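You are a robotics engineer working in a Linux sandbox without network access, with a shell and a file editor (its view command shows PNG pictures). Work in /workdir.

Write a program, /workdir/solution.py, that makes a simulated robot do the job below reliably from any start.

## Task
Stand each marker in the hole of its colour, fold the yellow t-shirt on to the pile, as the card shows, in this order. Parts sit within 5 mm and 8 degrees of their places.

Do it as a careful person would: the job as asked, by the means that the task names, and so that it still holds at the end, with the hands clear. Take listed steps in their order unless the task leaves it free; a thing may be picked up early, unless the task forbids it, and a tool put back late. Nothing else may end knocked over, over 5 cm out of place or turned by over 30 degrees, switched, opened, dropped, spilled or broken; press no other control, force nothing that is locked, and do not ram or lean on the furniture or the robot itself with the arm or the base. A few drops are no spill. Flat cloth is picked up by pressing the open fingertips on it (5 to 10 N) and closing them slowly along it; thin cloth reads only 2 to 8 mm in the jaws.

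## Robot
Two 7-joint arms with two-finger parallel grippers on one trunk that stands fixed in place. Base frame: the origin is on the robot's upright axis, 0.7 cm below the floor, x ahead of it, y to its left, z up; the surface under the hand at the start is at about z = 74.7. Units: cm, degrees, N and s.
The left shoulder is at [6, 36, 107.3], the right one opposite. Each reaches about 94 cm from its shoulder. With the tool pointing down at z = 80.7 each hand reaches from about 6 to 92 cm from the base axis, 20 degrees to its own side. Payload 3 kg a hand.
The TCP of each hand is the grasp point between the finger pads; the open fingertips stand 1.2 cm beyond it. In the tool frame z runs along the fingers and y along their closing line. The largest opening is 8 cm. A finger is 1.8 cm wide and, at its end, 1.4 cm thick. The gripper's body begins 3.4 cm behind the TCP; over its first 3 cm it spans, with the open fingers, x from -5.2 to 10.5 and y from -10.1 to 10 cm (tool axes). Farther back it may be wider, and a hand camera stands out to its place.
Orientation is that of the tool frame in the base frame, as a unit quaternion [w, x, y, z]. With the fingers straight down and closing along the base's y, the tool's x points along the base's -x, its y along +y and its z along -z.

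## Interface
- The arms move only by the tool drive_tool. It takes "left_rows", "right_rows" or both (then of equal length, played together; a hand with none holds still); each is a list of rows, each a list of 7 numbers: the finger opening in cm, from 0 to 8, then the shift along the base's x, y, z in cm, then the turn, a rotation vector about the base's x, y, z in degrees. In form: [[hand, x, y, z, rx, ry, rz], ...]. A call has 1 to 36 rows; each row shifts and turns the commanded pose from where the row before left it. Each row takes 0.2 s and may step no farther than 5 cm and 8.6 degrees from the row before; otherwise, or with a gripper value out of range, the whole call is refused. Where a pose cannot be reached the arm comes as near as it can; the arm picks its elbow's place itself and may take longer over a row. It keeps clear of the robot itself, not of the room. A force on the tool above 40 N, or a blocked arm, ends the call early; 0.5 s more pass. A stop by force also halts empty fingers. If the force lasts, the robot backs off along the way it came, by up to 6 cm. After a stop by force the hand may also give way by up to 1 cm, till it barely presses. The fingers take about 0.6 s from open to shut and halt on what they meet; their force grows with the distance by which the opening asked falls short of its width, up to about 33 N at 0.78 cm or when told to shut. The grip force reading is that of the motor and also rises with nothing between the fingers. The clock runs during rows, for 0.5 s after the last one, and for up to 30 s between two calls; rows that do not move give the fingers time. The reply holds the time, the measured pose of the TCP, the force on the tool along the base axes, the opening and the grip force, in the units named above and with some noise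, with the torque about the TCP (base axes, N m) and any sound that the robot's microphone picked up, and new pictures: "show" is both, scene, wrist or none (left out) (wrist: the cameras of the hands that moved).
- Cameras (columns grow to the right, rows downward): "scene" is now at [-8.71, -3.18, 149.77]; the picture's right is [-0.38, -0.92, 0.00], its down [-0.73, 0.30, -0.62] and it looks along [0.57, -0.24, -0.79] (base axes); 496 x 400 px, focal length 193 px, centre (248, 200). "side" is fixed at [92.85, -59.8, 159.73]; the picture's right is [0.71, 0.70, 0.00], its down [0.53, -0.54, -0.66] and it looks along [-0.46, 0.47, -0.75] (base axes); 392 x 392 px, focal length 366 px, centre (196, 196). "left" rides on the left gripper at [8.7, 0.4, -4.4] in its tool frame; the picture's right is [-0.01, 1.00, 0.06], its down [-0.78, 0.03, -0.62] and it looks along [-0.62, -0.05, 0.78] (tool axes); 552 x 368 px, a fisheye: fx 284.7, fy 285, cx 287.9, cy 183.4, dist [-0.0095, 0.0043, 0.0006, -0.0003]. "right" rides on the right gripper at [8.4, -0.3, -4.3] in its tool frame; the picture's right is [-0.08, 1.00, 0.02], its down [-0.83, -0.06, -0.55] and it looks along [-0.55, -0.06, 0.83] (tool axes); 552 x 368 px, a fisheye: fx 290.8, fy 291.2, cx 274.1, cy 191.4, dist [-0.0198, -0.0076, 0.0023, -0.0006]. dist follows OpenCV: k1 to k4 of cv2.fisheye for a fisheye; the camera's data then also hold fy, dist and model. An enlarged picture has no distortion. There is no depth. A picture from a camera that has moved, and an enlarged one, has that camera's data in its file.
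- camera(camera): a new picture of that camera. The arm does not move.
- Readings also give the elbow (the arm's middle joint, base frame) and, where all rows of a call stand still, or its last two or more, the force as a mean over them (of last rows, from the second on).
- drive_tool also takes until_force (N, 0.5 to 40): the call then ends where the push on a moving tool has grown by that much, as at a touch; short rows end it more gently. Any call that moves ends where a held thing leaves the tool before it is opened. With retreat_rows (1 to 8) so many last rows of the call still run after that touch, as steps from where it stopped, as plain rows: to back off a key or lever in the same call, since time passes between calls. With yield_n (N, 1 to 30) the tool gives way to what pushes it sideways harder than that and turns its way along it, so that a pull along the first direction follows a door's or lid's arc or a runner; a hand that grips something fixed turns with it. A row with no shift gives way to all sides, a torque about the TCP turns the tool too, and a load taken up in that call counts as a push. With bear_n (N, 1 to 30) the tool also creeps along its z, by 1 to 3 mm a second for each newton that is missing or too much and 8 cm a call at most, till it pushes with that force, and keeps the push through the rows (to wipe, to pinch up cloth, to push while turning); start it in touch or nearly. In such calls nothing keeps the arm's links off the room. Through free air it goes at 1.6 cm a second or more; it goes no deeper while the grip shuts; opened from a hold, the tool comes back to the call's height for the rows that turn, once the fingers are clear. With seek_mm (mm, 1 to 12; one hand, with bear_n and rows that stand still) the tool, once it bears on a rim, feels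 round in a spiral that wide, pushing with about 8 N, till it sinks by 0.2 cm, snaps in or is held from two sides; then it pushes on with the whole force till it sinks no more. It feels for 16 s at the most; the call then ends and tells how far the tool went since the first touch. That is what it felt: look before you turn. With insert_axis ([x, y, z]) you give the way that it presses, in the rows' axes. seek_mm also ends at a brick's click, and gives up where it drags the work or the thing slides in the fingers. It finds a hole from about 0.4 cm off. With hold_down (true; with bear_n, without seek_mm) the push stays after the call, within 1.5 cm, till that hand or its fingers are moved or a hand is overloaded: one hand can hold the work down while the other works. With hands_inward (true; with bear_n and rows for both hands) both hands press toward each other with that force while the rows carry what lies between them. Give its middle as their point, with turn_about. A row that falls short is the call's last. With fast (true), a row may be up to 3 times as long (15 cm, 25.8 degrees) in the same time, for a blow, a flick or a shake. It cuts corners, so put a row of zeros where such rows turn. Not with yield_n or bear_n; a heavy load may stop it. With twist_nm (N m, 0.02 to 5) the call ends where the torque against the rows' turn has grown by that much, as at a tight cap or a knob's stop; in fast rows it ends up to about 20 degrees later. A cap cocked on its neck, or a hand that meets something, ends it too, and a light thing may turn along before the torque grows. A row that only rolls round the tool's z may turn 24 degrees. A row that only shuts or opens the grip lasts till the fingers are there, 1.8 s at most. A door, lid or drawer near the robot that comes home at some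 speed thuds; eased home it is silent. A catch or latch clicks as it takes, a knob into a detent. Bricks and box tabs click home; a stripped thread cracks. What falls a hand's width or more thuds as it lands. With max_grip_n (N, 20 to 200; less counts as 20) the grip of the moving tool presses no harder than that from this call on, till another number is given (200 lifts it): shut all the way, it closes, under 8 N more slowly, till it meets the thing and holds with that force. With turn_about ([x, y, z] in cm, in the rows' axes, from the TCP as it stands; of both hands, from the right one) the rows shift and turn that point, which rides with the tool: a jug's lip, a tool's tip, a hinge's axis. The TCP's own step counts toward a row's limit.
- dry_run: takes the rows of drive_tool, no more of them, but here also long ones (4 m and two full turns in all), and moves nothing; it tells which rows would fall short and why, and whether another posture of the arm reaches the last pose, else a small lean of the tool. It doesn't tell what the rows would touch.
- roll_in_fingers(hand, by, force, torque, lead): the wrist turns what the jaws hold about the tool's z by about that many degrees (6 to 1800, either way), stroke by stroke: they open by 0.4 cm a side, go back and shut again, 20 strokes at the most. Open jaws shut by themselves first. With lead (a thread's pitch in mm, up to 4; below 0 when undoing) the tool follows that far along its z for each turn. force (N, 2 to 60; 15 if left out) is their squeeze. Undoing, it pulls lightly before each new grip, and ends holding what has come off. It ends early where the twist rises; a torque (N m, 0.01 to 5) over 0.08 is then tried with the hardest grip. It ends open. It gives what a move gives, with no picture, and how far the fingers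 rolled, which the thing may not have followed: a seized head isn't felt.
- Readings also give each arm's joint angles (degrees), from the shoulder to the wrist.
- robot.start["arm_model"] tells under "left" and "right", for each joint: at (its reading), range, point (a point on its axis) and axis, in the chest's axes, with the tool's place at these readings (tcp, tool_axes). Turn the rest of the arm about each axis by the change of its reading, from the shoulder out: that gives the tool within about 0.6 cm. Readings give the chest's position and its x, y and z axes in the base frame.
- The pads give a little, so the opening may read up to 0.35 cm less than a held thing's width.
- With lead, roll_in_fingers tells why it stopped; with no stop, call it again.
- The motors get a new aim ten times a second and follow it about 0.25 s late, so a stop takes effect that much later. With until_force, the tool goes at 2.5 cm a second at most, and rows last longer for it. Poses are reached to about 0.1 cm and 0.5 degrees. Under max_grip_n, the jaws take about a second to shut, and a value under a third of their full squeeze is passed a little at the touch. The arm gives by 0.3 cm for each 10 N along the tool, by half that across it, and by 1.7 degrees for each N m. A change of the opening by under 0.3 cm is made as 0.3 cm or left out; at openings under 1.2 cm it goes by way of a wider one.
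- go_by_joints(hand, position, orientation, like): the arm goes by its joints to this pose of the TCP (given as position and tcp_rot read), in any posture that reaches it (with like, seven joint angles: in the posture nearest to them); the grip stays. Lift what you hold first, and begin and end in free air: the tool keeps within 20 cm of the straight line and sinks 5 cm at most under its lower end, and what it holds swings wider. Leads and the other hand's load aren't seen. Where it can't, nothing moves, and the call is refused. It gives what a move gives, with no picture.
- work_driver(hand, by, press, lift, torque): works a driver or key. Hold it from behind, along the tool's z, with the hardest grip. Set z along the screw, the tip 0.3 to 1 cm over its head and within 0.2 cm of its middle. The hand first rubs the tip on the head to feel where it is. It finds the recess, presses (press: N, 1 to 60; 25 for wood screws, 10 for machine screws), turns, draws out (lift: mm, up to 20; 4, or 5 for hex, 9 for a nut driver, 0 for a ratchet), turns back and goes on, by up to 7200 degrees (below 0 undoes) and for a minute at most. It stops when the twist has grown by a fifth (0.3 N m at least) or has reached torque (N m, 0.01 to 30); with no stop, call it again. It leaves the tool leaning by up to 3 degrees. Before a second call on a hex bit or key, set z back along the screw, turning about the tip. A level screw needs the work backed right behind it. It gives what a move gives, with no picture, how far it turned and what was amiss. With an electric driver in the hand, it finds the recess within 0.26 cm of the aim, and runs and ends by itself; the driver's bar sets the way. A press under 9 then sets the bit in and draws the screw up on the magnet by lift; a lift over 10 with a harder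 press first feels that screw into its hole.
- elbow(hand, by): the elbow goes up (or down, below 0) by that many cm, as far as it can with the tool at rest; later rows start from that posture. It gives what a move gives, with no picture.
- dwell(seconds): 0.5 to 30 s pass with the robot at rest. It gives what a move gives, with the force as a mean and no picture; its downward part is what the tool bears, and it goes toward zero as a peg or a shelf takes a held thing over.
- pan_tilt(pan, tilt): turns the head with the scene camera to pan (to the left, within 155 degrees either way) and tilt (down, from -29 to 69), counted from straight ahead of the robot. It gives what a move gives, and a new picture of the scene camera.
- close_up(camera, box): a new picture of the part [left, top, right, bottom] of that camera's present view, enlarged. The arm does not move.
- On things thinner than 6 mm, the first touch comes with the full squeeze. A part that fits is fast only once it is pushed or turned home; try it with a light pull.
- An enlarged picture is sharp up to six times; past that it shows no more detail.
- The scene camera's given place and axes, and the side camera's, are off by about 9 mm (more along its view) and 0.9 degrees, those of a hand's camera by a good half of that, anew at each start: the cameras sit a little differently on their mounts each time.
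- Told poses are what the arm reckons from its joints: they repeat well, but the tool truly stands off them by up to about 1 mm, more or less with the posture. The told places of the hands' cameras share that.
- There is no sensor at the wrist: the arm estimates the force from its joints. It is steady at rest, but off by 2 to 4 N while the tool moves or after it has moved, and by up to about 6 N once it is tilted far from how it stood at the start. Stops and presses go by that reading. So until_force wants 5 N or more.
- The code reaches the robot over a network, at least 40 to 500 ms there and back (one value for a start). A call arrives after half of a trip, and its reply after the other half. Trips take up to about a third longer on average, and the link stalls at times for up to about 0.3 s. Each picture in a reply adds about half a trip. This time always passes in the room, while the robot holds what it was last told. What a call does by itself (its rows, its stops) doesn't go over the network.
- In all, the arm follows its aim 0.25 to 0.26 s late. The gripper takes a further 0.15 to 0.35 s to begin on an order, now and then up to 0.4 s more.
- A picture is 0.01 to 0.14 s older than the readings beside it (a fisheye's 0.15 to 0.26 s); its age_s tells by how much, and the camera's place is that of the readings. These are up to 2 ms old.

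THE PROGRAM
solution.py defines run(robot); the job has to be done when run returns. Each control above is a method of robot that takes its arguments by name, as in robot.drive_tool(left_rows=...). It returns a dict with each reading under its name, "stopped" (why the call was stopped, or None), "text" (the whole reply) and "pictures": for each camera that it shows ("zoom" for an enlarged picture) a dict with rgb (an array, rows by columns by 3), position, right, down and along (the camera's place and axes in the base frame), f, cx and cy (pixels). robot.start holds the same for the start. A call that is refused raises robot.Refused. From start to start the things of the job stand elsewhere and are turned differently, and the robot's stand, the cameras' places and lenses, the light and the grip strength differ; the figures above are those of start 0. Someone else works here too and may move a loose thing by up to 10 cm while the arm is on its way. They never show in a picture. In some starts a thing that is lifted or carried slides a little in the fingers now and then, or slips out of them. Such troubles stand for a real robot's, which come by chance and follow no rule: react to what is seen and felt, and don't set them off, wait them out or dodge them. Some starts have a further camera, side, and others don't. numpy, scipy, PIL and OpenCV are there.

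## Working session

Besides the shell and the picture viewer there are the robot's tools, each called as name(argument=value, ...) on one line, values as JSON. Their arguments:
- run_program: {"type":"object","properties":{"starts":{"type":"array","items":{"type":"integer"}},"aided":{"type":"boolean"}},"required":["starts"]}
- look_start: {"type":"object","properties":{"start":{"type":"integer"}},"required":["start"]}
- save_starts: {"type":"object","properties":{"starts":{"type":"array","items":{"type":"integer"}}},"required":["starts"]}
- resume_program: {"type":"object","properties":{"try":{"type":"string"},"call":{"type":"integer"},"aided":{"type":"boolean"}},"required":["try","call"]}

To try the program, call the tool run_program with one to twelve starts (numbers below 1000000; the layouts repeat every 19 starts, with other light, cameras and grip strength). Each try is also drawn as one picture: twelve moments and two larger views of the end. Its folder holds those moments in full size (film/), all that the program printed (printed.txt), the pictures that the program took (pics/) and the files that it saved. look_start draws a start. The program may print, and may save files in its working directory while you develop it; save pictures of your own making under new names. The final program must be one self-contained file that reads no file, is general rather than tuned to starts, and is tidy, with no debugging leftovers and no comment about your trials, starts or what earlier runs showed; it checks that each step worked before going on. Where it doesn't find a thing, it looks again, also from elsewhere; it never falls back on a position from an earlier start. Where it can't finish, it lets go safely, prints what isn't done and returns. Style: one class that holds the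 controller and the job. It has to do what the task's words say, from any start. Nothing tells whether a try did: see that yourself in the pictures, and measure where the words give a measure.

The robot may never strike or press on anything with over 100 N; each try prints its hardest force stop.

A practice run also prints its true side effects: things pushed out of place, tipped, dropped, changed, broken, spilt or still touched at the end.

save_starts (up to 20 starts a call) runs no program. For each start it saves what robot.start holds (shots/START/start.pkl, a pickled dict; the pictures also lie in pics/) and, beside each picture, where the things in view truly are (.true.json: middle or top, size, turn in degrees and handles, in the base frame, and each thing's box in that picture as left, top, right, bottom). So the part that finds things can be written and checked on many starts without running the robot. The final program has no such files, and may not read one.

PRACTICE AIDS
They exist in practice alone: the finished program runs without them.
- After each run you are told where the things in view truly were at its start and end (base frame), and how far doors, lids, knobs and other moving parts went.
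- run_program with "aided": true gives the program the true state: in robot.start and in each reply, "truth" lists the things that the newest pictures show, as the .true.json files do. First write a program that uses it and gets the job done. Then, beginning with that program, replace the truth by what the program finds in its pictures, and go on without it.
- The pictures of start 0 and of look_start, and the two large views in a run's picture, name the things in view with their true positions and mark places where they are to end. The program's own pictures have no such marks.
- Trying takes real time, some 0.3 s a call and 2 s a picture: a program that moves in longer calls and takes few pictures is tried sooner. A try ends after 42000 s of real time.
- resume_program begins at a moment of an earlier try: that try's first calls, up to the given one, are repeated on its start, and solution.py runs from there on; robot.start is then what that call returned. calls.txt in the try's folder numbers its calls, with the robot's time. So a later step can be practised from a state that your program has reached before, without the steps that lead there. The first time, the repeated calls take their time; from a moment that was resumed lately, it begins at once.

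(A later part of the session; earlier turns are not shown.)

```bash
cd /workdir; sed -n 250,480p src/p4.py
```

```text
            raise RuntimeError("the hands could not carry the t-shirt all the way")

    def let_go(self, hands, sweep=(0, 0)):
        """Opens the fingers, strokes the pinched cloth flat by a sweep and leaves."""
        self.move({h: [self.changed(h, grip=3.5), self.cleared(reaching(h, self.changed(h, at(sweep, 0.1), grip=3.5))),
                       reaching(h, self.changed(h, at(sweep, 9), grip=3.5)),
                       reaching(h, self.changed(h, at(sweep, 0), z=max(self.aim[h][2] + 9, self.table + 20), grip=3.5))]
                   for h in hands}, step=(4, 1.5, 3, 4.8), skips=1)
        self.park(*hands)

    def on_line(self, hand, along, height):
        """A pose over the line across the free table that leads to that hand's side."""
        point = self.middle - [3, 0] + along * heading(105 * SIDE[hand])
        return self.feasible({hand: pose(at(point, self.table + height), -90 * SIDE[hand])})

    def hang_from(self, hand, over):
        """Lifts the cloth over a spot till it hangs freely from one hand; returns its length."""
        height = max(self.table + 25, self.aim[hand][2])
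        self.carry([{hand: reaching(hand, pose(at(over, height), self.aim[hand][3]))},
                    self.on_line(hand, -6, 55), self.on_line(hand, -10, 55), self.on_line(hand, -11, 55)], step=4.5)
        return float(np.clip(self.look_at_hanging([hand]).length, 22, 48))

    def trail_down(self, hand, length):
        """Lays the hanging cloth out in a line and lets go."""
        end = min(length / 2 + 3, 20)
        self.carry([self.on_line(hand, end - back, height) for back, height in (
            (length + 9, length + 5), (0.45 * length + 6, 0.8 * length), (4, 0.4 * length), (0, 4))], step=4.5)
        self.dropped_at = self.aim[hand][:2].copy()
        self.let_go([hand])

    def put_down(self):
        """Sets down whatever the hands still hold, on the free part of the table."""
        hands = [h for h in HANDS if self.aim[h][6] == 0 and self.holds([h])]
        if len(hands) == 1:
            self.park(HANDS[hands[0] == "left"])
        if hands and max(self.aim[h][2] for h in hands) > self.table + 15:
            shift = at(self.middle - np.mean([self.aim[h][:2] for h in hands], 0), 0)
            self.move({h: [reaching(h, self.changed(h, part * shift, z=self.table + height))
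                           for part, height in ((0, 52), (1, 52), (1, 10))] for h in hands})
        if hands:
            self.let_go(hands)
        self.park()

    # ------------------------------------------------------------ spreading

    def tip_grasp(self, hand, seen, tip, opening):
        """A pinch across an end of the cloth that sticks out."""
        cloth = seen.grid[seen.mask][:, :2]
        outward = bearing(tip - cloth[norm(cloth - tip) < 9].mean(0))
        point = seated(seen.grid, seen.mask & (self.inland(seen.grid) > 0), tip - 1.5 * heading(outward), outward + 90, opening)
        return self.grasp_pose(hand, point, outward + np.array([180, 0, 145, 215, 35, -35, 90, -90]), opening)

    def hang_up(self, height):
        """Lifts what both hands hold and turns it across the robot's view."""
        left, right = (self.aim[h][:2] for h in HANDS)
        middle, width, facing = (left + right) / 2, norm(left - right), near(bearing(left - right) - 90, 0)
        start = self.both_hands(abreast(middle, facing, width), facing, 2)
        way = []
        for part in np.linspace(0.1, 1, 10):
            risen, turned = min(1.0, 1.5 * part), excess(part, 0.2) / 0.8
            turn = facing * (1 - turned)
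            goals = self.both_hands(abreast(middle + turned * (self.middle - middle), turn, width), turn, height * risen)
            way.append({h: g + (1 - risen) * (self.aim[h] - start[h]) for h, g in goals.items()})
        self.carry(way, step=4.8)

    def span(self):
        return norm(self.aim["left"][:2] - self.aim["right"][:2])

    def draw_apart(self, width):
        """Widens the hands to that span, or till the cloth is taut."""
        height = self.aim["left"][2] - self.table
        if self.span() < width:
            self.move(self.both_hands(abreast(self.middle, 0, width), 0, height), step=0.35, until_force=5)
            if self.now["stopped"]:
                self.move(self.both_hands(abreast(self.middle, 0, self.span() - 1.2), 0, height))

    def lay_out(self, end, trail, length, facing):
        """Lowers the hanging cloth so that this length of it trails from the hands in the direction trail."""
        left, right = (self.aim[h][:3] for h in HANDS)
        middle, width, high = (left + right)[:2] / 2, norm(left - right) - 0.6, left[2] - self.table
        first = end + (length + 3) * heading(trail)
        way = [self.both_hands(abreast(middle + part * (first - middle), part * facing, width), part * facing, high)
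               for part in np.linspace(0.2, 1, 5)]
        for along, height in ((length + 2, length + 2.5), *np.linspace((length - 5, length - 3), (4, 7), 7), (0, 3)):
            way.append(self.both_hands(abreast(end + along * heading(trail), facing, width), facing, height))
        self.carry(way, step=3.7)
        self.let_go(HANDS)

    def spread_ends(self):
        """Draws the two held ends apart and lays the cloth between them on the table."""
        cloth = np.vstack([np.linspace((along, -half), (along, half), 6) for along, half in ((0, 25), (15, 21), (30, 16))])
        pairs = [(along, half) * TWINS for along, half in ((0, 21), (27, 14), (33, 14))]
        end, trail = self.best_place(cloth, pairs, range(-25, 26, 5))
        self.dropped_at = None
        self.draw_apart(45)
        self.lay_out(end, trail, 31, trail)

    def spread_by_far_ends(self, seen):
        """Hangs the shirt from an end; its lowest point is then a sleeve or a corner of the hem."""
        tips = seen.outline[cv2.convexHull(seen.outline.astype(np.float32), returnPoints=False)[:, 0]]
        behind = excess(unit(tips - seen.middle) @ unit(seen.middle - self.head["position"][:2]), 0.2)
        if self.dropped_at is None:
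            score = norm(tips - seen.middle) - 12 * behind * (seen.area < 650)
        else:
            score = norm(tips - self.dropped_at)
        score += self.chance.normal(0, 0.3 + self.misses, len(tips))
        options = [(*self.tip_grasp(hand, seen, tips[i], 3.6 + min(self.misses, 3)), score[i], hand)
                   for i in np.argsort(-score)[:8] for hand in HANDS]
        _, grasp, _, hand = min(options, key=lambda option: option[0] - option[2])
        least, self.dropped_at = 39 if self.dropped_at is None else 33, None
        if not self.pinch({hand: grasp}):
            return False
        other, across = HANDS[hand == "left"], heading(105 * SIDE[hand])
        length = self.hang_from(hand, seen.middle)
        if length > least:
            self.carry([self.on_line(hand, along, height)
                        for along, height in ((-16, length + 4), (5, 0.8 * length), (23, 0.48 * length))], step=4.5)
            for opening in (3.6, 5):
                seen = self.look_at_shirt()
                tip = seen.outline[(seen.outline @ across).argmin()]
                if (self.aim[hand][:2] - tip) @ across < 22:
                    break
                if self.pinch({other: self.tip_grasp(other, seen, tip, opening)[1]}):
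                    self.hang_up(40)
                    self.spread_ends()
                    return True
            self.carry([self.on_line(hand, 0, length + 4)], step=4.5)
        self.trail_down(hand, length)
        return True

    def spread_by_sleeves(self, seen, cuffs):
        cuffs = sorted(cuffs, key=lambda cuff: -cuff[1])
        grasps = {h: self.tip_grasp(h, seen, cuff, 3.4 + min(self.misses, 2))[1] for h, cuff in zip(HANDS, cuffs)}
        if not self.pinch(grasps):
            return False
        self.hang_up(40)
        self.spread_ends()
        return True

    def paired_grasps(self, points, facing, opening):
        """Pinches of both hands side by side; where they are close they lean apart, and both a little to the freer side."""
        lean, yaws = lean_apart(norm(points["left"] - points["right"])), {h: facing - 90 * SIDE[h] for h in HANDS}
        if lean:
            choices = [{h: [lean + SIDE[h] * sway] for h in HANDS} for sway in (0, 5, -5, 10, -10)]
        else:
            choices = [{h: [-18] if SIDE[h] * facing > 60 else [0, -10, 12, -20, 24] for h in HANDS}]
        best = min(({h: self.grasp_pose(h, points[h], [yaws[h]], opening, tilts[h]) for h in HANDS} for tilts in choices),
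                   key=lambda pair: round(pair["left"][0] + pair["right"][0], 3))
        return {h: pose(g[:3], yaws[h], *g[4:]) for h, (_, g) in best.items()}

    def corner_grasps(self, seen, corners, opening, inset):
        """Pinches of both hands that scoop up an edge near its corners, that far inside it."""
        facing = near(bearing(corners["left"] - corners["right"]) - 90, 0)
        middle, width = (corners["left"] + corners["right"]) / 2, norm(corners["left"] - corners["right"])
        outward = near(facing, bearing(middle - seen.middle), 180)
        points = abreast(middle, facing, max(width - 2 * inset - 0.8, 12.4))
        return self.paired_grasps({h: edge_point(seen.outline, p, outward, inset) for h, p in points.items()}, facing, opening)

    def folding_place(self):
        """Where to lay the hem, and which way it points: aslant, so that both hands reach a side or an end."""
        cloth = np.vstack([SHIRT, (SHIRT + np.roll(SHIRT, 1, 0)) / 2, box_points((-14, 14), (-8, 8), 9)])
        cloth = cloth * [-1, 0.96] - [20, 0]
        ends = [(along, 6.7) * TWINS for along in (0.5, -20, -37)]
        sides = [[(-1.3, 14.8 * side), (-28, 21.5 * side)] for side in (1, -1)]
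        return self.best_place(cloth, ends + sides, range(20, 66, 5))

    def spread_by_hem(self, seen, corners):
        """Lays the shirt face down with its collar toward the robot.

        If it hangs the wrong way round for that, it is laid sideways, so that the hands can change corners.
        Its shoulders touch the table with their back first, so that the sleeves do not curl under.
        """
        more = 0.6 * min(self.misses, 3)
        for _ in range(2):
            grasps = self.corner_grasps(seen, corners, 3.0 + more, 1.1 + more)
            if not self.pinch({h: g if self.can_pinch(h, g) else self.tip_grasp(h, seen, corners[h], 3.4)[1]
                               for h, g in grasps.items()}):
                return False
            self.hang_up(46)
            self.draw_apart(28.3)
            hanging = self.look_at_hanging(HANDS)
            if not hanging.by_hem:
                self.spread_ends()
                return True
            if not hanging.face_up:
                break
            side = 1 if self.middle[1] > 0 else -1
            hem = np.array([(0, 13.5), (0, -13.5)])
            end, trail = self.best_place(box_points((-2, 34), (-15, 15), 8), [hem, -hem], side * np.arange(80, 101, 5))
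            self.lay_out(end, trail, 24, trail)
            seen = self.look_at_shirt()
            corners = end_corners(seen.outline, trail + 180)
        else:
            return True
        self.carry([self.both_hands(abreast(self.middle + [ahead, 0], 0, self.span()), 0, height)
                    for ahead, height in ((9, 44), (4, 39), (-14, 20), (-14, 20), (4, 39), (4, 46))], step=4)
        end, facing = self.folding_place()
        self.lay_out(end, facing + 180, 40, facing)
        return True

    def spread_shirt(self):
        """Unfolds the shirt step by step till it lies ready for folding; returns it and the box of its body."""
        done, self.misses = [], 0
        for _ in range(18):
            seen = self.look_at_shirt()
            lay, share = fit_lay(seen.outline, folded=False)
            if share > 0.86:
                body = box_around(seen.outline, near(lay[2] + 180, 0), (0.52, 0.92))
                flat = turned_in(seen, body) < 1.1 and abs(collar_offset(seen.outline, body)) < 2.8
                if done[-1:] == ["hem"] and flat and not seen.face_up and 10 < body.angle < 78:
                    return seen, body
                hem, cuffs = ([corner_of(seen.outline, lay, c, side) for side in (-1, 1)] for c in (HEM, CUFF_TOP))
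            elif seen.area > 560:
                lay, share = fit_lay(seen.outline, folded=True)
                aslant = 14 < abs(near(lay[4], 0, 180)) < 60
                hem = share > 0.87 and not aslant and corners_in_sight(seen.outline, lay, HEM)
                cuffs = share > 0.86 and corners_in_sight(seen.outline, lay, CUFF_TOP) or likely_cuffs(seen.outline, lay)
            else:
                hem = cuffs = None
            if hem and self.misses < 2 and done[-3:] != ["hem"] * 3:
                step, spread = "hem", partial(self.spread_by_hem, seen, dict(zip(HANDS, sorted(hem, key=lambda c: -c[1]))))
            elif cuffs and abs(cuffs[0] - cuffs[1])[1] > 14 and done[-3:] != ["sleeves"] * 3:
                step, spread = "sleeves", partial(self.spread_by_sleeves, seen, cuffs)
            else:
                step, spread = "ends", partial(self.spread_by_far_ends, seen)
            done.append(step)
            try:
                self.misses = 0 if spread() else self.misses + 1
            except RuntimeError:
                self.put_down()
        raise RuntimeError("the t-shirt could not be spread out")
```

```bash
cd /workdir; cat src/p5.py
```

```text
    # -------------------------------------------------------------- folding

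    def fold_over(self, grasps, outward, travel, rise, low, lean):
        """Lifts a pinched edge high, sets it down farther in, leaning with it, and lets go."""
        def held(inward, heights, lean, tilt=None):
            goals = {}
            for (hand, grasp), back, height in zip(grasps.items(), np.broadcast_to(inward, 2), np.broadcast_to(heights, 2)):
                point = at(grasp[:2] - back * heading(outward), self.table + TIP + height)
                goals[hand] = turned(pose(point, grasp[3], grasp[4] if tilt is None else tilt), lean * at(heading(outward - 90), 0))
            return self.feasible(goals)

        apart = lean_apart(self.span())
        self.carry([held(0.3, 1.5, 0), held(np.minimum(np.subtract(rise, 0.5), travel), rise, 0, apart),
                    held(travel, low, lean, apart)], step=2.8)
        self.let_go(grasps, -3 * heading(outward))

    def side_grasps(self, seen, body, side, more):
        """Pinches that scoop up a side of the shirt: the left hand's by the hem, the right hand's at the sleeve."""
        frame, outward = axes(body.angle) * [[1], [side]], body.angle + 90 * side
        along, across = ((seen.outline - body.middle) @ frame.T).T
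        hem = np.median(along[(along > 10) & (across > 6) & (across < 13)])
        backs = np.array([2.6, 4, 5.5, 7.5, 10])
        points = [edge_point(seen.outline, body.middle + [hem - back, 15] @ frame, outward, 0.7 + more) for back in backs]
        turns = side * np.array([0, -20, 20, -40, 40, -65, 65, -90, 90])
        grasps = {"left": self.grasp_pose("left", points, body.angle - 180 + turns[:5], 3 + more, costs=backs)[1]}
        options = []
        for inset in (0.9 + more, 2.8, 4.2, 5.6):
            points = np.array([edge_point(seen.outline, body.middle + [a, 18] @ frame, outward, inset) for a in range(-13, -3)])
            along, across = ((points - body.middle) @ frame.T).T
            costs = (V.pull * np.abs(along + V.sleeve) - across + inset
                     + 10 * excess(2, grid_values(self.map_grid, self.room, points)))
            options.append(self.grasp_pose("right", points, body.angle + turns[:4 if inset < 2.5 else 9], 3 + more, costs=costs))
        return dict(grasps, right=min(options, key=lambda option: option[0])[1])

    def fold_side(self, seen, body, side, line):
        """Folds a side over the back, that far from the middle line; the hem end is made a little narrower."""
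        for misses in range(3):
            grasps = self.side_grasps(seen, body, side, 0.4 * misses)
            if self.pinch(grasps):
                out = np.array([side * (grasps[h][:2] - body.middle) @ heading(body.angle + 90) for h in HANDS])
                flap = out - [self.pile.width / 2 - 0.6, line]
                return self.fold_over(grasps, body.angle + 90 * side, 2 * flap - 0.4, flap + [3.5, 0.7 + 0.3 * side],
                                      [2.6, 3.3 - 0.3 * side], 30)
            seen = self.look_at_shirt()
            body = followed(body, seen.outline, side)
        raise RuntimeError("a side of the t-shirt could not be pinched")

    def fold_sides(self, seen, body):
        """Folds both sides in, evenly about the collar; the second sleeve has to go over the first."""
        half, collar = self.pile.width / 2 - 0.2, 0.8 * collar_offset(seen.outline, body)
        self.fold_side(seen, body, 1, half + collar)
        seen = self.look_at_shirt(0.8)
        self.fold_side(seen, followed(body, seen.outline, -1), -1, half - collar - 0.8)

    def look_at_strip(self, strip):
        """The shirt with its sides folded in, and its box; the sleeves stand too high for the head camera's slant."""
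        seen = self.shirt_from_above(strip.middle, 1.2, "right", strip.angle - 90, 46)
        return seen, box_around(seen.outline, strip.angle)

    def tuck_in(self, strip):
        """Folds in what sticks out of the strip's sides."""
        for tucks_left in range(3, -1, -1):
            seen, strip = self.look_at_strip(strip)
            collar = strip.middle + [-strip.length / 2, collar_offset(seen.outline, strip)] @ axes(strip.angle)
            spine = bearing(waist(seen.outline, strip, 6) - collar)
            across = (seen.outline - collar) @ heading(spine + 90)
            tip = np.abs(across).argmax()
            beyond = max(abs(across[tip]) - self.pile.width / 2 - 0.4, np.ptp(across) - self.pile.width)
            if beyond < 1.8 or not tucks_left:
                break
            outward = spine + 90 * np.sign(across[tip])
            options = [(*self.grasp_pose(hand, seen.outline[tip] - 1.2 * heading(outward),
                                         outward + np.array([90, -90, 60, -60, 120, -120]), 3.6), hand) for hand in HANDS]
            _, grasp, hand = min(options, key=lambda option: option[0])
            if self.pinch({hand: grasp}):
                travel = abs(across[tip]) - 4.5
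                try:
                    self.fold_over({hand: grasp}, outward, travel, travel / 2 + 2, 3.2, 25)
                except RuntimeError:
                    self.let_go([hand])
        if beyond > 3.5 or strip.length < 38:
            raise RuntimeError("the sides of the t-shirt are not folded in")
        return seen, strip

    def fold_hem_up(self, seen, strip):
        """Lays the strip's hem on its shoulders with both hands; returns the box of the packet."""
        for misses in range(3):
            frame = axes(strip.angle)
            corners = {h: strip.middle + [strip.length / 2, (corner - strip.middle) @ frame[1]] @ frame
                       for h, corner in end_corners(seen.outline, strip.angle).items()}
            grasps = self.corner_grasps(seen, corners, 3.8 + 0.6 * misses, 1.2 + 0.6 * misses)
            if self.pinch(grasps):
                points, shoulders = np.array([grasps[h][:2] for h in HANDS]), waist(seen.outline, strip, -11)
                flap = (points - strip.middle) @ frame[0] + strip.length / 2 - self.pile.length
                self.fold_over(grasps, bearing(points.mean(0) - shoulders), 2 * flap, flap - 2, 3.2, 15)
                return box_around(self.shirt_from_above(shoulders, 1.5).outline, strip.angle)
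            seen, strip = self.look_at_strip(strip)
        raise RuntimeError("the hem could not be pinched")

    def make_packet(self):
        self.park()
        seen, body = self.spread_shirt()
        self.fold_sides(seen, body)
        packet = self.fold_hem_up(*self.tuck_in(body))
        if abs(packet.length - self.pile.length) > 3.5 or abs(packet.width - self.pile.width) > 3:
            raise RuntimeError("the folded t-shirt is not of the pile's size")
        return packet

    # ---------------------------------------------------------- on the pile

    def laying(self, back, width):
        """The hands' way, as (points, height, lead), that turns the hanging packet over and ends that far back on the pile."""
        return [(abreast(self.pile.middle + (along - back) * heading(self.pile.angle), self.pile.angle, width), PILE_HEIGHT + height, lead)
                for along, height, lead in ((21, 26, 10), (21, 22.5, 10), (16.5, 18.5, 12), (5, 8, 18), (0, 3.0, 18))]

    def handy_pile_place(self, packet):
        """The nearest place for the pile at which both hands reach over it."""
        shifts = box_points((-20, 8), (-30, 0), 1.0)
        shifts = np.vstack([[0, 0], shifts[norm(shifts) > 3]])
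        cost = 3.0 * (norm(shifts) > 0) + norm(shifts) / 8
        for points, height, _ in self.laying(8, 16):
            point = at(points["right"], self.table + height)
            fingers = at(np.sin(np.radians(36)) * unit((point - shoulder("right"))[:2]), -np.cos(np.radians(36)))
            cost += 2 * excess(stretch_of("right", point + at(shifts, 0), fingers), 69)
        board = self.pile.middle + shifts[:, None] + box_points((-15.5, 13.5), (-11, 11), 4) @ axes(self.pile.angle)
        along, across = np.moveaxis(np.abs((board - packet.middle) @ axes(packet.angle).T), -1, 0)
        apart = np.maximum(along - packet.length / 2, across - packet.width / 2).min(1)
        free = grid_values(self.map_grid, signed_distance(self.on_top & ~self.tall, 0.4), board).min(1)
        cost += (norm(shifts) > 0) * (3 * excess(3, apart) + 3 * excess(1, free))
        return self.pile.middle + shifts[cost.argmin()]

    def draw_board(self, middle, angle):
        """Draws the pile to a place with two fingertips on the rim of its board, at the far end if that is within reach."""
        options = []
        for end, rim in self.pile.rims.items():
            for turn, tilt, cost in ((0, -18, 0), (0, -12, 1), (0, -6, 2.5), (180, 34, 2)):
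                yaw = near(angle + 90 + 90 * end + turn, easy_yaw("left", middle))
                poses = [pose(at(m + end * (rim - 0.5) * heading(a), self.table + TIP + 0.6), yaw + a - angle, tilt, grip=8)
                         for m, a in ((self.pile.middle, self.pile.angle), (middle, angle))]
                for goal in poses:
                    tool = tool_axes(goal[3:6])
                    stretch = stretch_of("left", goal[:3], tool[:, 2])
                    cost += (excess(34, stretch) / 2 + 2 * excess(stretch, 67.5) + excess(abs(goal[3] - easy_yaw("left", goal)), 145)
                             + 20 * grid_values(self.map_grid, self.tall, goal[:3] + HAND_SHAPE @ tool.T).max())
                options.append((cost - 2 * end, poses))
        start, goal = min(options, key=lambda option: option[0])[1]
        if self.come_to({"left": start + pose(0.9 * UP)}):
            self.move({"left": start - pose(0.7 * UP)}, step=0.12, until_force=8)
            self.move({"left": self.changed("left", -0.4 * UP)}, step=0.08)
            goal[2] = self.aim["left"][2]
            self.move({"left": [self.aim["left"]] * 2 + [goal]}, step=1.0, rest=1, bear_n=18)
            away = unit(start[:2] - self.pile.middle)
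            self.move({"left": [self.changed("left", 0.8 * UP), self.changed("left", at(1.5 * away, 7))]}, step=1.5)

    def slide_pile(self, middle, angle):
        """Slides the pile to a place, following the picture on its top; returns whether it came near."""
        def view(cam, centre, half, angle):
            grid = level_plane(centre, self.table + PILE_HEIGHT + 1, (half, half), 0.2, angle)
            return grid, np.dstack(yellowness(sample(cam, grid)))

        for _ in range(4):
            way = norm(middle - self.pile.middle)
            if way < 2 and abs(angle - self.pile.angle) < 8:
                break
            top = view(self.from_above(self.pile.middle), self.pile.middle, 12, self.pile.angle)[1]
            self.draw_board(middle, angle)
            cam, matches = self.from_above(middle), []
            for turn in angle + np.arange(-40, 41, 2):
                grid, after = view(cam, middle, 20 + way, turn)
                _, score, _, corner = cv2.minMaxLoc(cv2.matchTemplate(after, top, cv2.TM_CCOEFF_NORMED))
                matches.append((score, turn, grid_points(grid, np.add(corner, len(top) / 2))[:2]))
            _, self.pile.angle, self.pile.middle = max(matches, key=lambda match: match[0])
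            self.pile_spot = self.pile.middle
        self.map_room()
        return norm(middle - self.pile.middle) < 4 and abs(angle - self.pile.angle) < 20

    def take_packet(self, packet):
        """Pinches the packet's fold and lifts it till it hangs; returns how far from its middle and how wide it is held."""
        for misses in range(3):
            packet = box_around(self.shirt_from_above(packet.middle, 1.5).outline, packet.angle)
            out, width = packet.length / 2 - 1.7 - 0.5 * misses, max(packet.width - 4.4, 12.4)
            fold = packet.middle + out * heading(packet.angle)
            grasps = self.paired_grasps(abreast(fold, packet.angle, width), packet.angle, 4.4)
            if self.pinch({h: g + pose(0.3 * UP, roll=-10 * SIDE[h]) for h, g in grasps.items()}):
                self.carry([self.both_hands(abreast(fold - back * heading(packet.angle), part * packet.angle, width),
                                            part * packet.angle, height, lead)
                            for back, part, height, lead in ((0.5, 1, 4, -10), (6, 1, 16, 0), (7, 0.85, 22, 0), (7, 0.5, 31, 0))], step=3)
                return out - 0.9, width + 0.5
        raise RuntimeError("the folded t-shirt could not be pinched")

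    def lay_on_pile(self, packet):
        """Turns the packet over on to the pile, which is first slid within reach if need be."""
        self.look_at_pile()
        place = self.handy_pile_place(packet)
        if norm(place - self.pile.middle) > 1:
            self.pile_home = self.pile_home or (self.pile.middle, self.pile.angle)
            self.slide_pile(place, self.pile.angle)
            self.look_at_pile()
        way = [self.both_hands(points, self.pile.angle, height, lead)
               for points, height, lead in self.laying(*self.take_packet(packet))]
        self.carry(way[:1] * 3, step=3)
        self.carry(way[1:], step=2.5)
        self.let_go(HANDS, -2.5 * heading(self.pile.angle))

    def pat(self, edge):
        """Pushes a side of the shirt in, a little past the pile's edge, with the sides of the open fingertips."""
        beside = np.clip(edge.where - 4.5 * np.sign(edge.where), 6 - edge.span / 2, edge.span / 2 - 6)
        points = [at(self.pile.middle + [edge.half + out, beside] @ axes(edge.outward), self.table + PILE_HEIGHT + TIP + up)
                  for out, up in ((edge.most + 2.6, -0.4), (1.0, -0.4), (-0.3, 0.1))]
        cost, hand, yaw, tilt = min((self.pinch_cost(hand, points[0], yaw, tilt, hindered=0), hand, yaw, tilt)
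                                    for hand in HANDS for yaw, tilt in ((edge.outward, 11), (edge.outward + 180, -11)))
        start, *push = (pose(p, near(yaw, easy_yaw(hand, points[0])), tilt, grip=8) for p in points)
        self.park(HANDS[hand == "left"])
        if cost < 12 and self.come_to({hand: start}):
            self.move({hand: push + push[::-1] + [start]}, step=0.6)
        self.park("right")

    def square_up(self, slack):
        """Pats the shirt on to the pile's edges; returns what is not neat about it, allowing that much more."""
        for pats_left in range(3, -1, -1):
            seen = self.shirt_from_above(self.pile.middle, PILE_HEIGHT + 1.4)
            collar, left, fold, right = edges = edges_beyond(seen.outline, self.pile)
            edge = max(edges if collar.most > 1.6 else edges[1:], key=lambda e: e.most)
            if not (pats_left and 1.2 < edge.most < 4):
                break
            self.pat(edge)
        box = box_around(seen.outline, self.pile.angle)
        picture = (seen.grid[seen.picture][:, :2] - box.middle) @ heading(box.angle + 90)
        flaws = {
            "does not show its picture in the middle": not seen.face_up or abs(picture.mean()) > 1.7 + slack,
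            "is not of the pile's size": max(abs(collar.most + fold.most), abs(left.most + right.most)) > 1.9 + slack,
            "is not on the pile's edges": max(abs(e.most) for e in edges) > 1.8 + slack,
            "is not square": abs(box.angle - self.pile.angle) > 7 or seen.area < 0.86 * box.length * box.width,
            "has a part that sticks out": max(e.most - e.main for e in edges_beyond(seen.outline, box)[1:]) > 1.25 + slack / 2}
        return [f"the t-shirt {flaw}" for flaw, found in flaws.items() if found]

    def clear_pile(self):
        """Takes the shirt off the pile, pinching it where it lies thickest, and lays it on the table."""
        for _ in range(3):
            with suppress(RuntimeError):
                cam = self.from_above(self.pile.middle)
                grid = level_plane(self.pile.middle, self.table + PILE_HEIGHT + 1, (28, 36), 0.2)
                seen = self.shirt_in(cam, grid, self.tones_in(cam, grid))
                top = self.pile.middle + box_points((-10, 10), (-8, 8)) @ axes(self.pile.angle)
                if seen is None or grid_values(grid, seen.mask, top).mean() < 0.02:
                    return
                spot = grid.reshape(-1, 3)[signed_distance(seen.mask, 0.2).argmax()]
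                grasp = self.cleared(pose(at(spot, self.table), -90, grip=4)) + pose(2 * UP)
                if self.come_to({"left": grasp}) and self.gather(["left"]):
                    self.carry([{"left": reaching("left", self.changed("left", z=self.table + 45))}], step=2.5)
                    self.trail_down("left", self.hang_from("left", self.middle))
            self.put_down()

    def fold_shirt(self):
        """Folds the shirt on to the pile, anew if it does not lie neatly; returns what is not done."""
        for tries_left in range(5, -1, -1):
            slack = 0.5 - 0.1 * tries_left
            try:
                self.look_at_pile()
                self.lay_on_pile(self.make_packet())
                undone = self.square_up(slack)
            except Exception as trouble:
                undone = [f"the t-shirt is not folded on to the pile: {trouble}"]
                self.put_down()
            if undone and tries_left:
                self.clear_pile()
            if self.pile_home:
                if self.slide_pile(*self.pile_home):
                    self.pile_home = None
                if not undone and (undone := self.square_up(0.5)) and tries_left:
                    self.clear_pile()
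            if not undone:
                break
        return undone + ["the pile is not back in its place"] * bool(self.pile_home)

    # -------------------------------------------------------------- the job

    def attempt(self, step, let_go, failure):
        """Runs a step, anew after letting go if it breaks off; returns what is not done."""
        for _ in range(3):
            try:
                return step() or []
            except Exception as trouble:
                undone = [f"{failure}: {trouble}"]
                with suppress(Exception):
                    let_go()
        return undone

    def run(self):
        markers = partial(self.attempt, self.stand_markers, self.lay_marker_down, "the markers do not all stand")
        undone = self.attempt(self.survey, self.park, "the markers do not stand") or markers()
        if undone:
            undone.append("the t-shirt is not folded")
        else:
            undone = self.attempt(self.fold_shirt, self.put_down, "the t-shirt is not on the pile in its place") + markers()
        self.park()
        print("Not done: " + "; ".join(undone) if undone else "Done.")


def run(robot):
    Job(robot).run()
```

```bash
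cd /workdir; cat src/dbg.py; cat dev/ed.py; cat dev/vq.py; cat ml.sh tx.sh
```

```text
import time, pickle, json, sys
np.set_printoptions(precision=2, suppress=True, linewidth=200)
import os
START = int(os.getcwd().split("start")[-1]) if "start" in os.getcwd() else 0
V = SimpleNamespace(cap=1e9, off=None, pull=0.5, sleeve=6)
class Cap(BaseException): pass
LOG = open("log.txt", "w")
def log(*a):
    print(*a, file=LOG, flush=True)


class Spy:
    def __init__(self, robot):
        self._r = robot; self.start = robot.start; self.Refused = robot.Refused
        self.n = 0; self.t0 = time.time(); self.truth = robot.start.get("truth", []); self.t = 0

    def __getattr__(self, name):
        f = getattr(self._r, name)
        def call(**kw):
            r = f(**kw); self.n += 1
            if r.get("pictures") and "truth" in r:
                self.truth = r["truth"]
            who = []; fr = sys._getframe(1)
            while fr and len(who) < 3:
                if fr.f_code.co_name not in ("move", "<listcomp>", "<dictcomp>"): who.append(fr.f_code.co_name)
                fr = fr.f_back
            self.t = r.get("t", self.t)
            hs = [h for h in HANDS if h + "_rows" in kw or kw.get("hand") == h]
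            log(f"#{self.n} t={self.t} real={time.time()-self.t0:.0f} {name} {'<'.join(who)}",
                *[f"{h[0]}{r[h+'_position']} F{r[h+'_force']} gap{r[h+'_finger_gap']} q{np.round(r[h+'_joint angles']).astype(int).tolist()}" for h in hs],
                ("STOP " + r["stopped"][:150]) if r.get("stopped") else "")
            tx = r.get("text", "")
            if "short" in tx or "near" in tx or "limit" in tx: log("   TEXT", " | ".join(l for l in tx.split("\n") if not l.startswith(("left_", "right_", "chest", "head", "t:")))[:500])
            return r
        return call

    def thing(self, name="yellow t-shirt"):
        return next((t for t in self.truth if t["name"] == name), None)


def save(name, im):
    cv2.imwrite(name + ".png", im[..., ::-1] if im.ndim == 3 else im.astype(np.uint8) * (255 if im.dtype == bool else 1))


def dump(job, tag=""):
    d = {k: v for k, v in job.__dict__.items() if k not in ("robot", "now", "views", "im", "imgrid", "last") and not callable(v)}
    pickle.dump(d, open(f"state_{job.robot.n}{tag}.pkl", "wb"))


def restore(robot, blob):
    import zlib, base64
    spy = Spy(robot)
    if "left_position" not in spy.start:
        spy.start = {**spy.start, **spy.dwell(seconds=0.5)}
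    j = Dbg(spy)
    j.__dict__.update(pickle.loads(zlib.decompress(base64.b85decode(blob))))
    for h in HANDS: j.aim[h] = j.measured(h)
    return j


_fit = fit_lay
def fit_lay(outline, folded):
    r = _fit(outline, folded); log("fit", folded, r[0], round(r[1], 3)); return r


_box = box_around
def box_around(*a):
    r = _box(*a); log("box", r.middle, np.array([r.angle, r.length, r.width])); return r


class Dbg(Job):
    def look_at_shirt(self, height=0.5):
        s = Job.look_at_shirt(self, height); t = self.robot.thing(); tag = sys._getframe(1).f_code.co_name
        if tag == "spread_shirt" and time.time() - self.robot.t0 > V.cap + 500 * (s.area > 1150): raise Cap()
        log("seen", tag, round(s.area), s.face_up, t)
        im = sample(self.last, s.grid)
        for i, c in enumerate(t.get('own_corners', []) + [t['neck']] if t and 'neck' in t else []):
            cv2.circle(im, tuple(grid_pixels(s.grid, np.array(c)).round().astype(int).tolist()), 2, [(255,0,0),(255,0,0),(0,0,255),(0,0,255),(0,255,0)][i], -1)
        for p in grid_pixels(s.grid, s.outline[::5]).round().astype(int): im[p[1], p[0]] = 255
        self.im, self.imgrid, self.imname = im, s.grid, f'v{self.robot.n:03d}_{tag}'
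        save(self.imname, im); dump(self)
        return s

    def shirt_from_above(self, centre, height, *a):
        s = Job.shirt_from_above(self, centre, height, *a); tag = sys._getframe(1).f_code.co_name; log("above", tag, round(s.area), s.face_up, self.robot.thing())
        im = sample(self.last, s.grid)
        for p in grid_pixels(s.grid, s.outline[::5]).round().astype(int): im[p[1], p[0]] = 255
        c = self.pile.middle + np.array([[1, 1], [1, -1], [-1, -1], [-1, 1]]) * [self.pile.length / 2, self.pile.width / 2] @ axes(self.pile.angle)
        cv2.polylines(im, [grid_pixels(s.grid, c).round().astype(np.int32)], True, (255, 0, 0), 1)
        if tag == "square_up": log("edges", np.array([[e.most, e.main, e.where] for e in edges_beyond(s.outline, self.pile)]).round(1).tolist())
        self.im, self.imgrid, self.imname = im, s.grid, f'v{self.robot.n:03d}_{tag}'
        save(self.imname, im); dump(self)
        return s

    def square_up(self, slack):
        r = Job.square_up(self, slack); log("FLAWS", r); return r

    def slide_pile(self, *a):
        r = Job.slide_pile(self, *a); log("SLID", r, a, self.pile.middle, self.pile.angle); return r

    def draw_board(self, *a):
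        log("DRAW", a, self.pile.middle, self.pile.angle, self.robot.thing("shirt board")); return Job.draw_board(self, *a)

    def laying(self, back, width):
        if V.off is None or sys._getframe(1).f_code.co_name != "lay_on_pile": return Job.laying(self, back, width)
        p = self.pile; self.pile = SimpleNamespace(middle=p.middle + V.off[:2] @ axes(p.angle), angle=p.angle + V.off[2]); V.off = None
        r = Job.laying(self, back, width); self.pile = p; return r

    def head_picture(self, points):
        self.last = Job.head_picture(self, points); return self.last

    def look_at_hanging(self, hands):
        r = Job.look_at_hanging(self, hands); t = self.robot.thing(); log("hanging", r.face_up, r.by_hem, round(r.length, 1), round(self.span(), 1), t and np.array([self.aim[hands[0]][2] - c[2] for c in t["own_corners"]]))
        save(f'v{self.robot.n:03d}_hang', sample(self.last, plane(r.grid[140, 100], UP, (0, 1, 0), (28, 28), 0.2))); return r

    def put_down(self):
        log("PUT_DOWN", sys.exc_info()[1]); Job.put_down(self)

    def pinch(self, grasps):
        r = Job.pinch(self, grasps); log("pinch", r, grasps, [self.gap(h) for h in grasps])
        for g in grasps.values():
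            a, b = grid_pixels(self.imgrid, g[:2] + np.outer([-.5, .5], g[6] * heading(g[3] + 90))).round().astype(int).tolist()
            cv2.line(self.im, a, b, (0, 255, 255) if r else (255, 0, 255), 2)
        save(self.imname, self.im)
        return r

    def snap(self, hands=HANDS):
        save(f"s{self.robot.n:03d}", np.vstack([cv2.resize(self.hand_picture(h)["rgb"], (380, 253), interpolation=cv2.INTER_AREA) for h in hands]))

    def hand_picture(self, hand):
        self.last = Job.hand_picture(self, hand); return self.last

    def look_at_pile(self):
        Job.look_at_pile(self); log("pile", self.pile, "middle", self.middle)

    def top(self, tag="top"):
        cam = self.from_above(self.pile_spot); g = level_plane(self.pile_spot, self.table + 6, (19, 19), .1, self.pile.angle)
        im = sample(cam, g); log(tag, self.robot.thing())
        c = self.pile_spot + np.array([[1, 1], [1, -1], [-1, -1], [-1, 1]]) * [self.pile.length / 2, self.pile.width / 2] @ axes(self.pile.angle)
        cv2.polylines(im, [grid_pixels(g, c).round().astype(np.int32)], True, (255, 0, 0), 1)
        save(f'v{self.robot.n:03d}_{tag}', im); self.park()


def guarded(j, f):
    import traceback
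    try: f()
    except (Exception, Cap) as e:
        log(traceback.format_exc()); print("EXC", repr(e))
import re
def sub(f,a,b):
    f='/workdir/src/'+f+'.py'; p=open(f).read(); assert p.count(a)==1,(f,a,p.count(a)); open(f,'w').write(p.replace(a,b))
def subdef(f,name,new):
    f='/workdir/src/'+f+'.py'; p=open(f).read(); m=re.search(r'^( *)def '+name+r'\(.*?(?=\n\n+\1(def |# -|[A-Z#])|\Z)',p,re.S|re.M); assert m,name
    rest=p[m.end():]
    if not new: open(f,'w').write((p[:m.start()]+rest.lstrip('\n')).rstrip('\n')+'\n'); return
    open(f,'w').write(p[:m.start()]+new.strip('\n')+('\n' if not rest else '')+rest)
# vq.py runs... : spread, strip, packet, pile of each round (from the saved views)
from util import *
import pickle,re
from lib import *
RES=float(os.environ.get('RES',.18)); rows=[]
for run in sys.argv[1:]:
    n=0; ev=[]
    for l in open(run+'/log.txt'):
        if l[:1]=='#': n=int(l.split()[0][1:])
        elif l.startswith(('seen','above')): ev.append([n,l.split()[1],eval(l[l.index('{'):]) if '{' in l else None,None])
        elif l.startswith('box') and ev and ev[-1][3] is None: ev[-1][3]=[float(x) for x in re.findall(r'-?[0-9.]+',l)]
    starts=[i for i,e in enumerate(ev[:-1]) if e[1]=='spread_shirt' and ev[i+1][1].startswith('fold_side')]
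    for a,b in zip(starts,starts[1:]+[None]):
        E=ev[a:b]; B=E[0][3]; ims=[]; pick=lambda t:[e for e in E if e[1]==t]
        S=pick('look_at_strip'); Q=pick('square_up')
        for e,half in ((E[0],(24,25)),(S[-1] if S else None,(24,14)),((pick('fold_hem_up') or [None])[-1],(24,19)),(Q[-1] if Q else None,(24,21))):
            if e is None: ims.append(np.zeros(level_plane((0,0),0,half,RES).shape,np.uint8)); continue
            n,tag,t,box=e; j=Job.__new__(Job); j.__dict__.update(pickle.load(open(f'{run}/state_{n}.pkl','rb')))
            src=np.array(Image.open(f'{run}/v{n:03d}_{tag}.png').convert('RGB'))
            if tag=='spread_shirt': G=level_plane(j.middle,0,(38,src.shape[1]*.1),.2)
            elif tag=='square_up': G=level_plane(j.pile.middle,0,(28,36),.2)
            else:
                G=level_plane((0,0),0,(28,36),.2); o=G[(src==255).all(-1)][:,:2]; o=o[norm(o)<27]; p=o@axes(box[2]).T
                G=level_plane(np.array(box[:2])-box_around(o,box[2]).middle,0,(28,36),.2)
            k={'square_up':.6,'fold_hem_up':.65}.get(tag,1); c,ang=(j.pile.middle,j.pile.angle) if tag=='square_up' else (np.array(box[:2]),box[2])
            g=level_plane(c,0,np.array(half)*k,RES*k,ang); im=cv2.remap(src,grid_pixels(G,g).astype(np.float32),None,cv2.INTER_LINEAR); im=np.clip(im*(190/np.percentile(im,92)),0,255).astype(np.uint8); w=im.shape[1]
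            if k<1:
                cc=c+np.array([[1,1],[1,-1],[-1,-1],[-1,1]])*[j.pile.length/2,j.pile.width/2]@axes(ang); cv2.polylines(im,[grid_pixels(g,cc).round().astype(np.int32)],True,(255,0,0),1)
            else:
                for y in (-9.15,0,9.15): im[::4,int(w/2-y/RES)]=(255,0,0)
            for i,p in enumerate(t['own_corners']+[t['neck']] if t else []): cv2.circle(im,grid_pixels(g,np.array(p)).round().astype(int).tolist(),2,[(255,0,0),(255,0,0),(0,0,255),(0,0,255),(0,255,0)][i],-1)
            cv2.putText(im,f"{run.split('start')[1]} {n}"+(f" x{len(S)}" if tag=='look_at_strip' else ''),(2,12),0,.42,(255,255,255),1)
            if box: cv2.putText(im,"%.0f %.1fx%.1f"%tuple(box[2:]),(2,26),0,.42,(255,255,255),1)
            ims.append(im)
        H=min(len(i) for i in ims); rows.append(np.hstack([i[:H] for i in ims]))
sheet(rows,max(1,2000//max(r.shape[1] for r in rows)))
#!/bin/bash
grep -E "^#" $1/log.txt | sed -n $2,$3p | grep -v -E "close_up|camera " | sed -E 's/ t=[0-9.]* real=[0-9]*//; s/drive_tool //; s/<<lambda>//;s/<stand_markers//; s/ F\[[^]]*\]//g; s/stopped in row//; s/\((right|left) hand\): the force on the tool//; s/, /,/g' | if [ -z "$4" ]; then sed -E 's/ q\[[^]]*\]//g'; else cat; fi | cut -c1-190
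#!/bin/bash
for d in runs/$1_start*; do echo == $d; grep -B1 -E "TEXT|Traceback" $d/log.txt | grep -v -E "^--|Traceback" | sed -E 's/ F\[[^]]*\]//g;s/t=.*drive_tool//;s/out of reach, approached as far as the arm can: row [0-9]*//;s/ \| (left|right) joints allow.*//' | cut -c1-${3:-260} | tail -${2:-8}; done
```

```bash
cd /workdir; for b in 029 030 031 032 033; do for d in runs/${b}_start*; do echo -n "$(basename $d):$(grep -oE 'real=[0-9]+' $d/log.txt 2>/dev/null | tail -1 | cut -d= -f2) "; done; echo; done; df -h /workdir | tail -1; du -sh runs; free -m
```

```text
029_start57:1574 029_start58:1323 029_start59:2613 029_start60:2324 029_start61:1590 029_start62:1494 029_start63:2716 029_start64:1556 029_start65:8 029_start66:1497 029_start67:1925 029_start68:1737 
030_start69:2054 030_start70:2531 030_start71:1734 030_start72:2854 030_start73:1760 030_start74:1991 030_start75:1742 030_start76:3029 030_start77:2417 030_start78:2594 030_start79:2082 030_start80:1776 
031_start82:4130 031_start84:4469 031_start85:4657 031_start87:4172 031_start88:4460 031_start90:4150 031_start91:3354 031_start92:4648 031_start93:3885 031_start96:3894 031_start98:3356 031_start99:4261 
032_start*: 
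033_start100:3411 033_start101:392 033_start105:3409 033_start107:3420 033_start108:3602 033_start110:3587 033_start111:3446 033_start112:3565 033_start113:3696 033_start114:3212 033_start116:3643 033_start45:3563 
/dev/vda        252G  7.0G   75G   9% /
5.2G	runs
               total        used        free      shared  buff/cache   available
Mem:            3984         376        3437          13         409        3608
Swap:              0           0           0
```

```bash
cd /workdir; python3 vr.py 110 18 0 runs/033_start105 runs/033_start110 runs/033_start112; cat vr.py
```

```text
# vr.py size ncol first run... : one row per run
import sys; sys.path.insert(0,'/workdir/dev')
from util import *
S,n,f0=int(sys.argv[1]),int(sys.argv[2]),int(sys.argv[3]); ims=[];L=[]
for r in sys.argv[4:]:
    al=[f for f in sorted(glob.glob(r+'/v*.png'),key=lambda f:int(f.split('/v')[-1].split('_')[0])) if 'top' not in f][f0:f0+n]
    for f in al:
        im=np.array(Image.open(f).convert('RGB'))
        if im.shape[0]==380: c=im.shape[1]//2; im=im[45:345,c-150:c+150]
        ims.append(cv2.resize(im,(S,S),interpolation=cv2.INTER_AREA)); L.append(r.split('start')[1]+' '+f.split('/v')[-1][:-4].replace('spread_',''))
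    ims+=[np.zeros((S,S,3),np.uint8)]*(n-len(al)); L+=['']*(n-len(al))
sheet(ims,n,labels=L)
```

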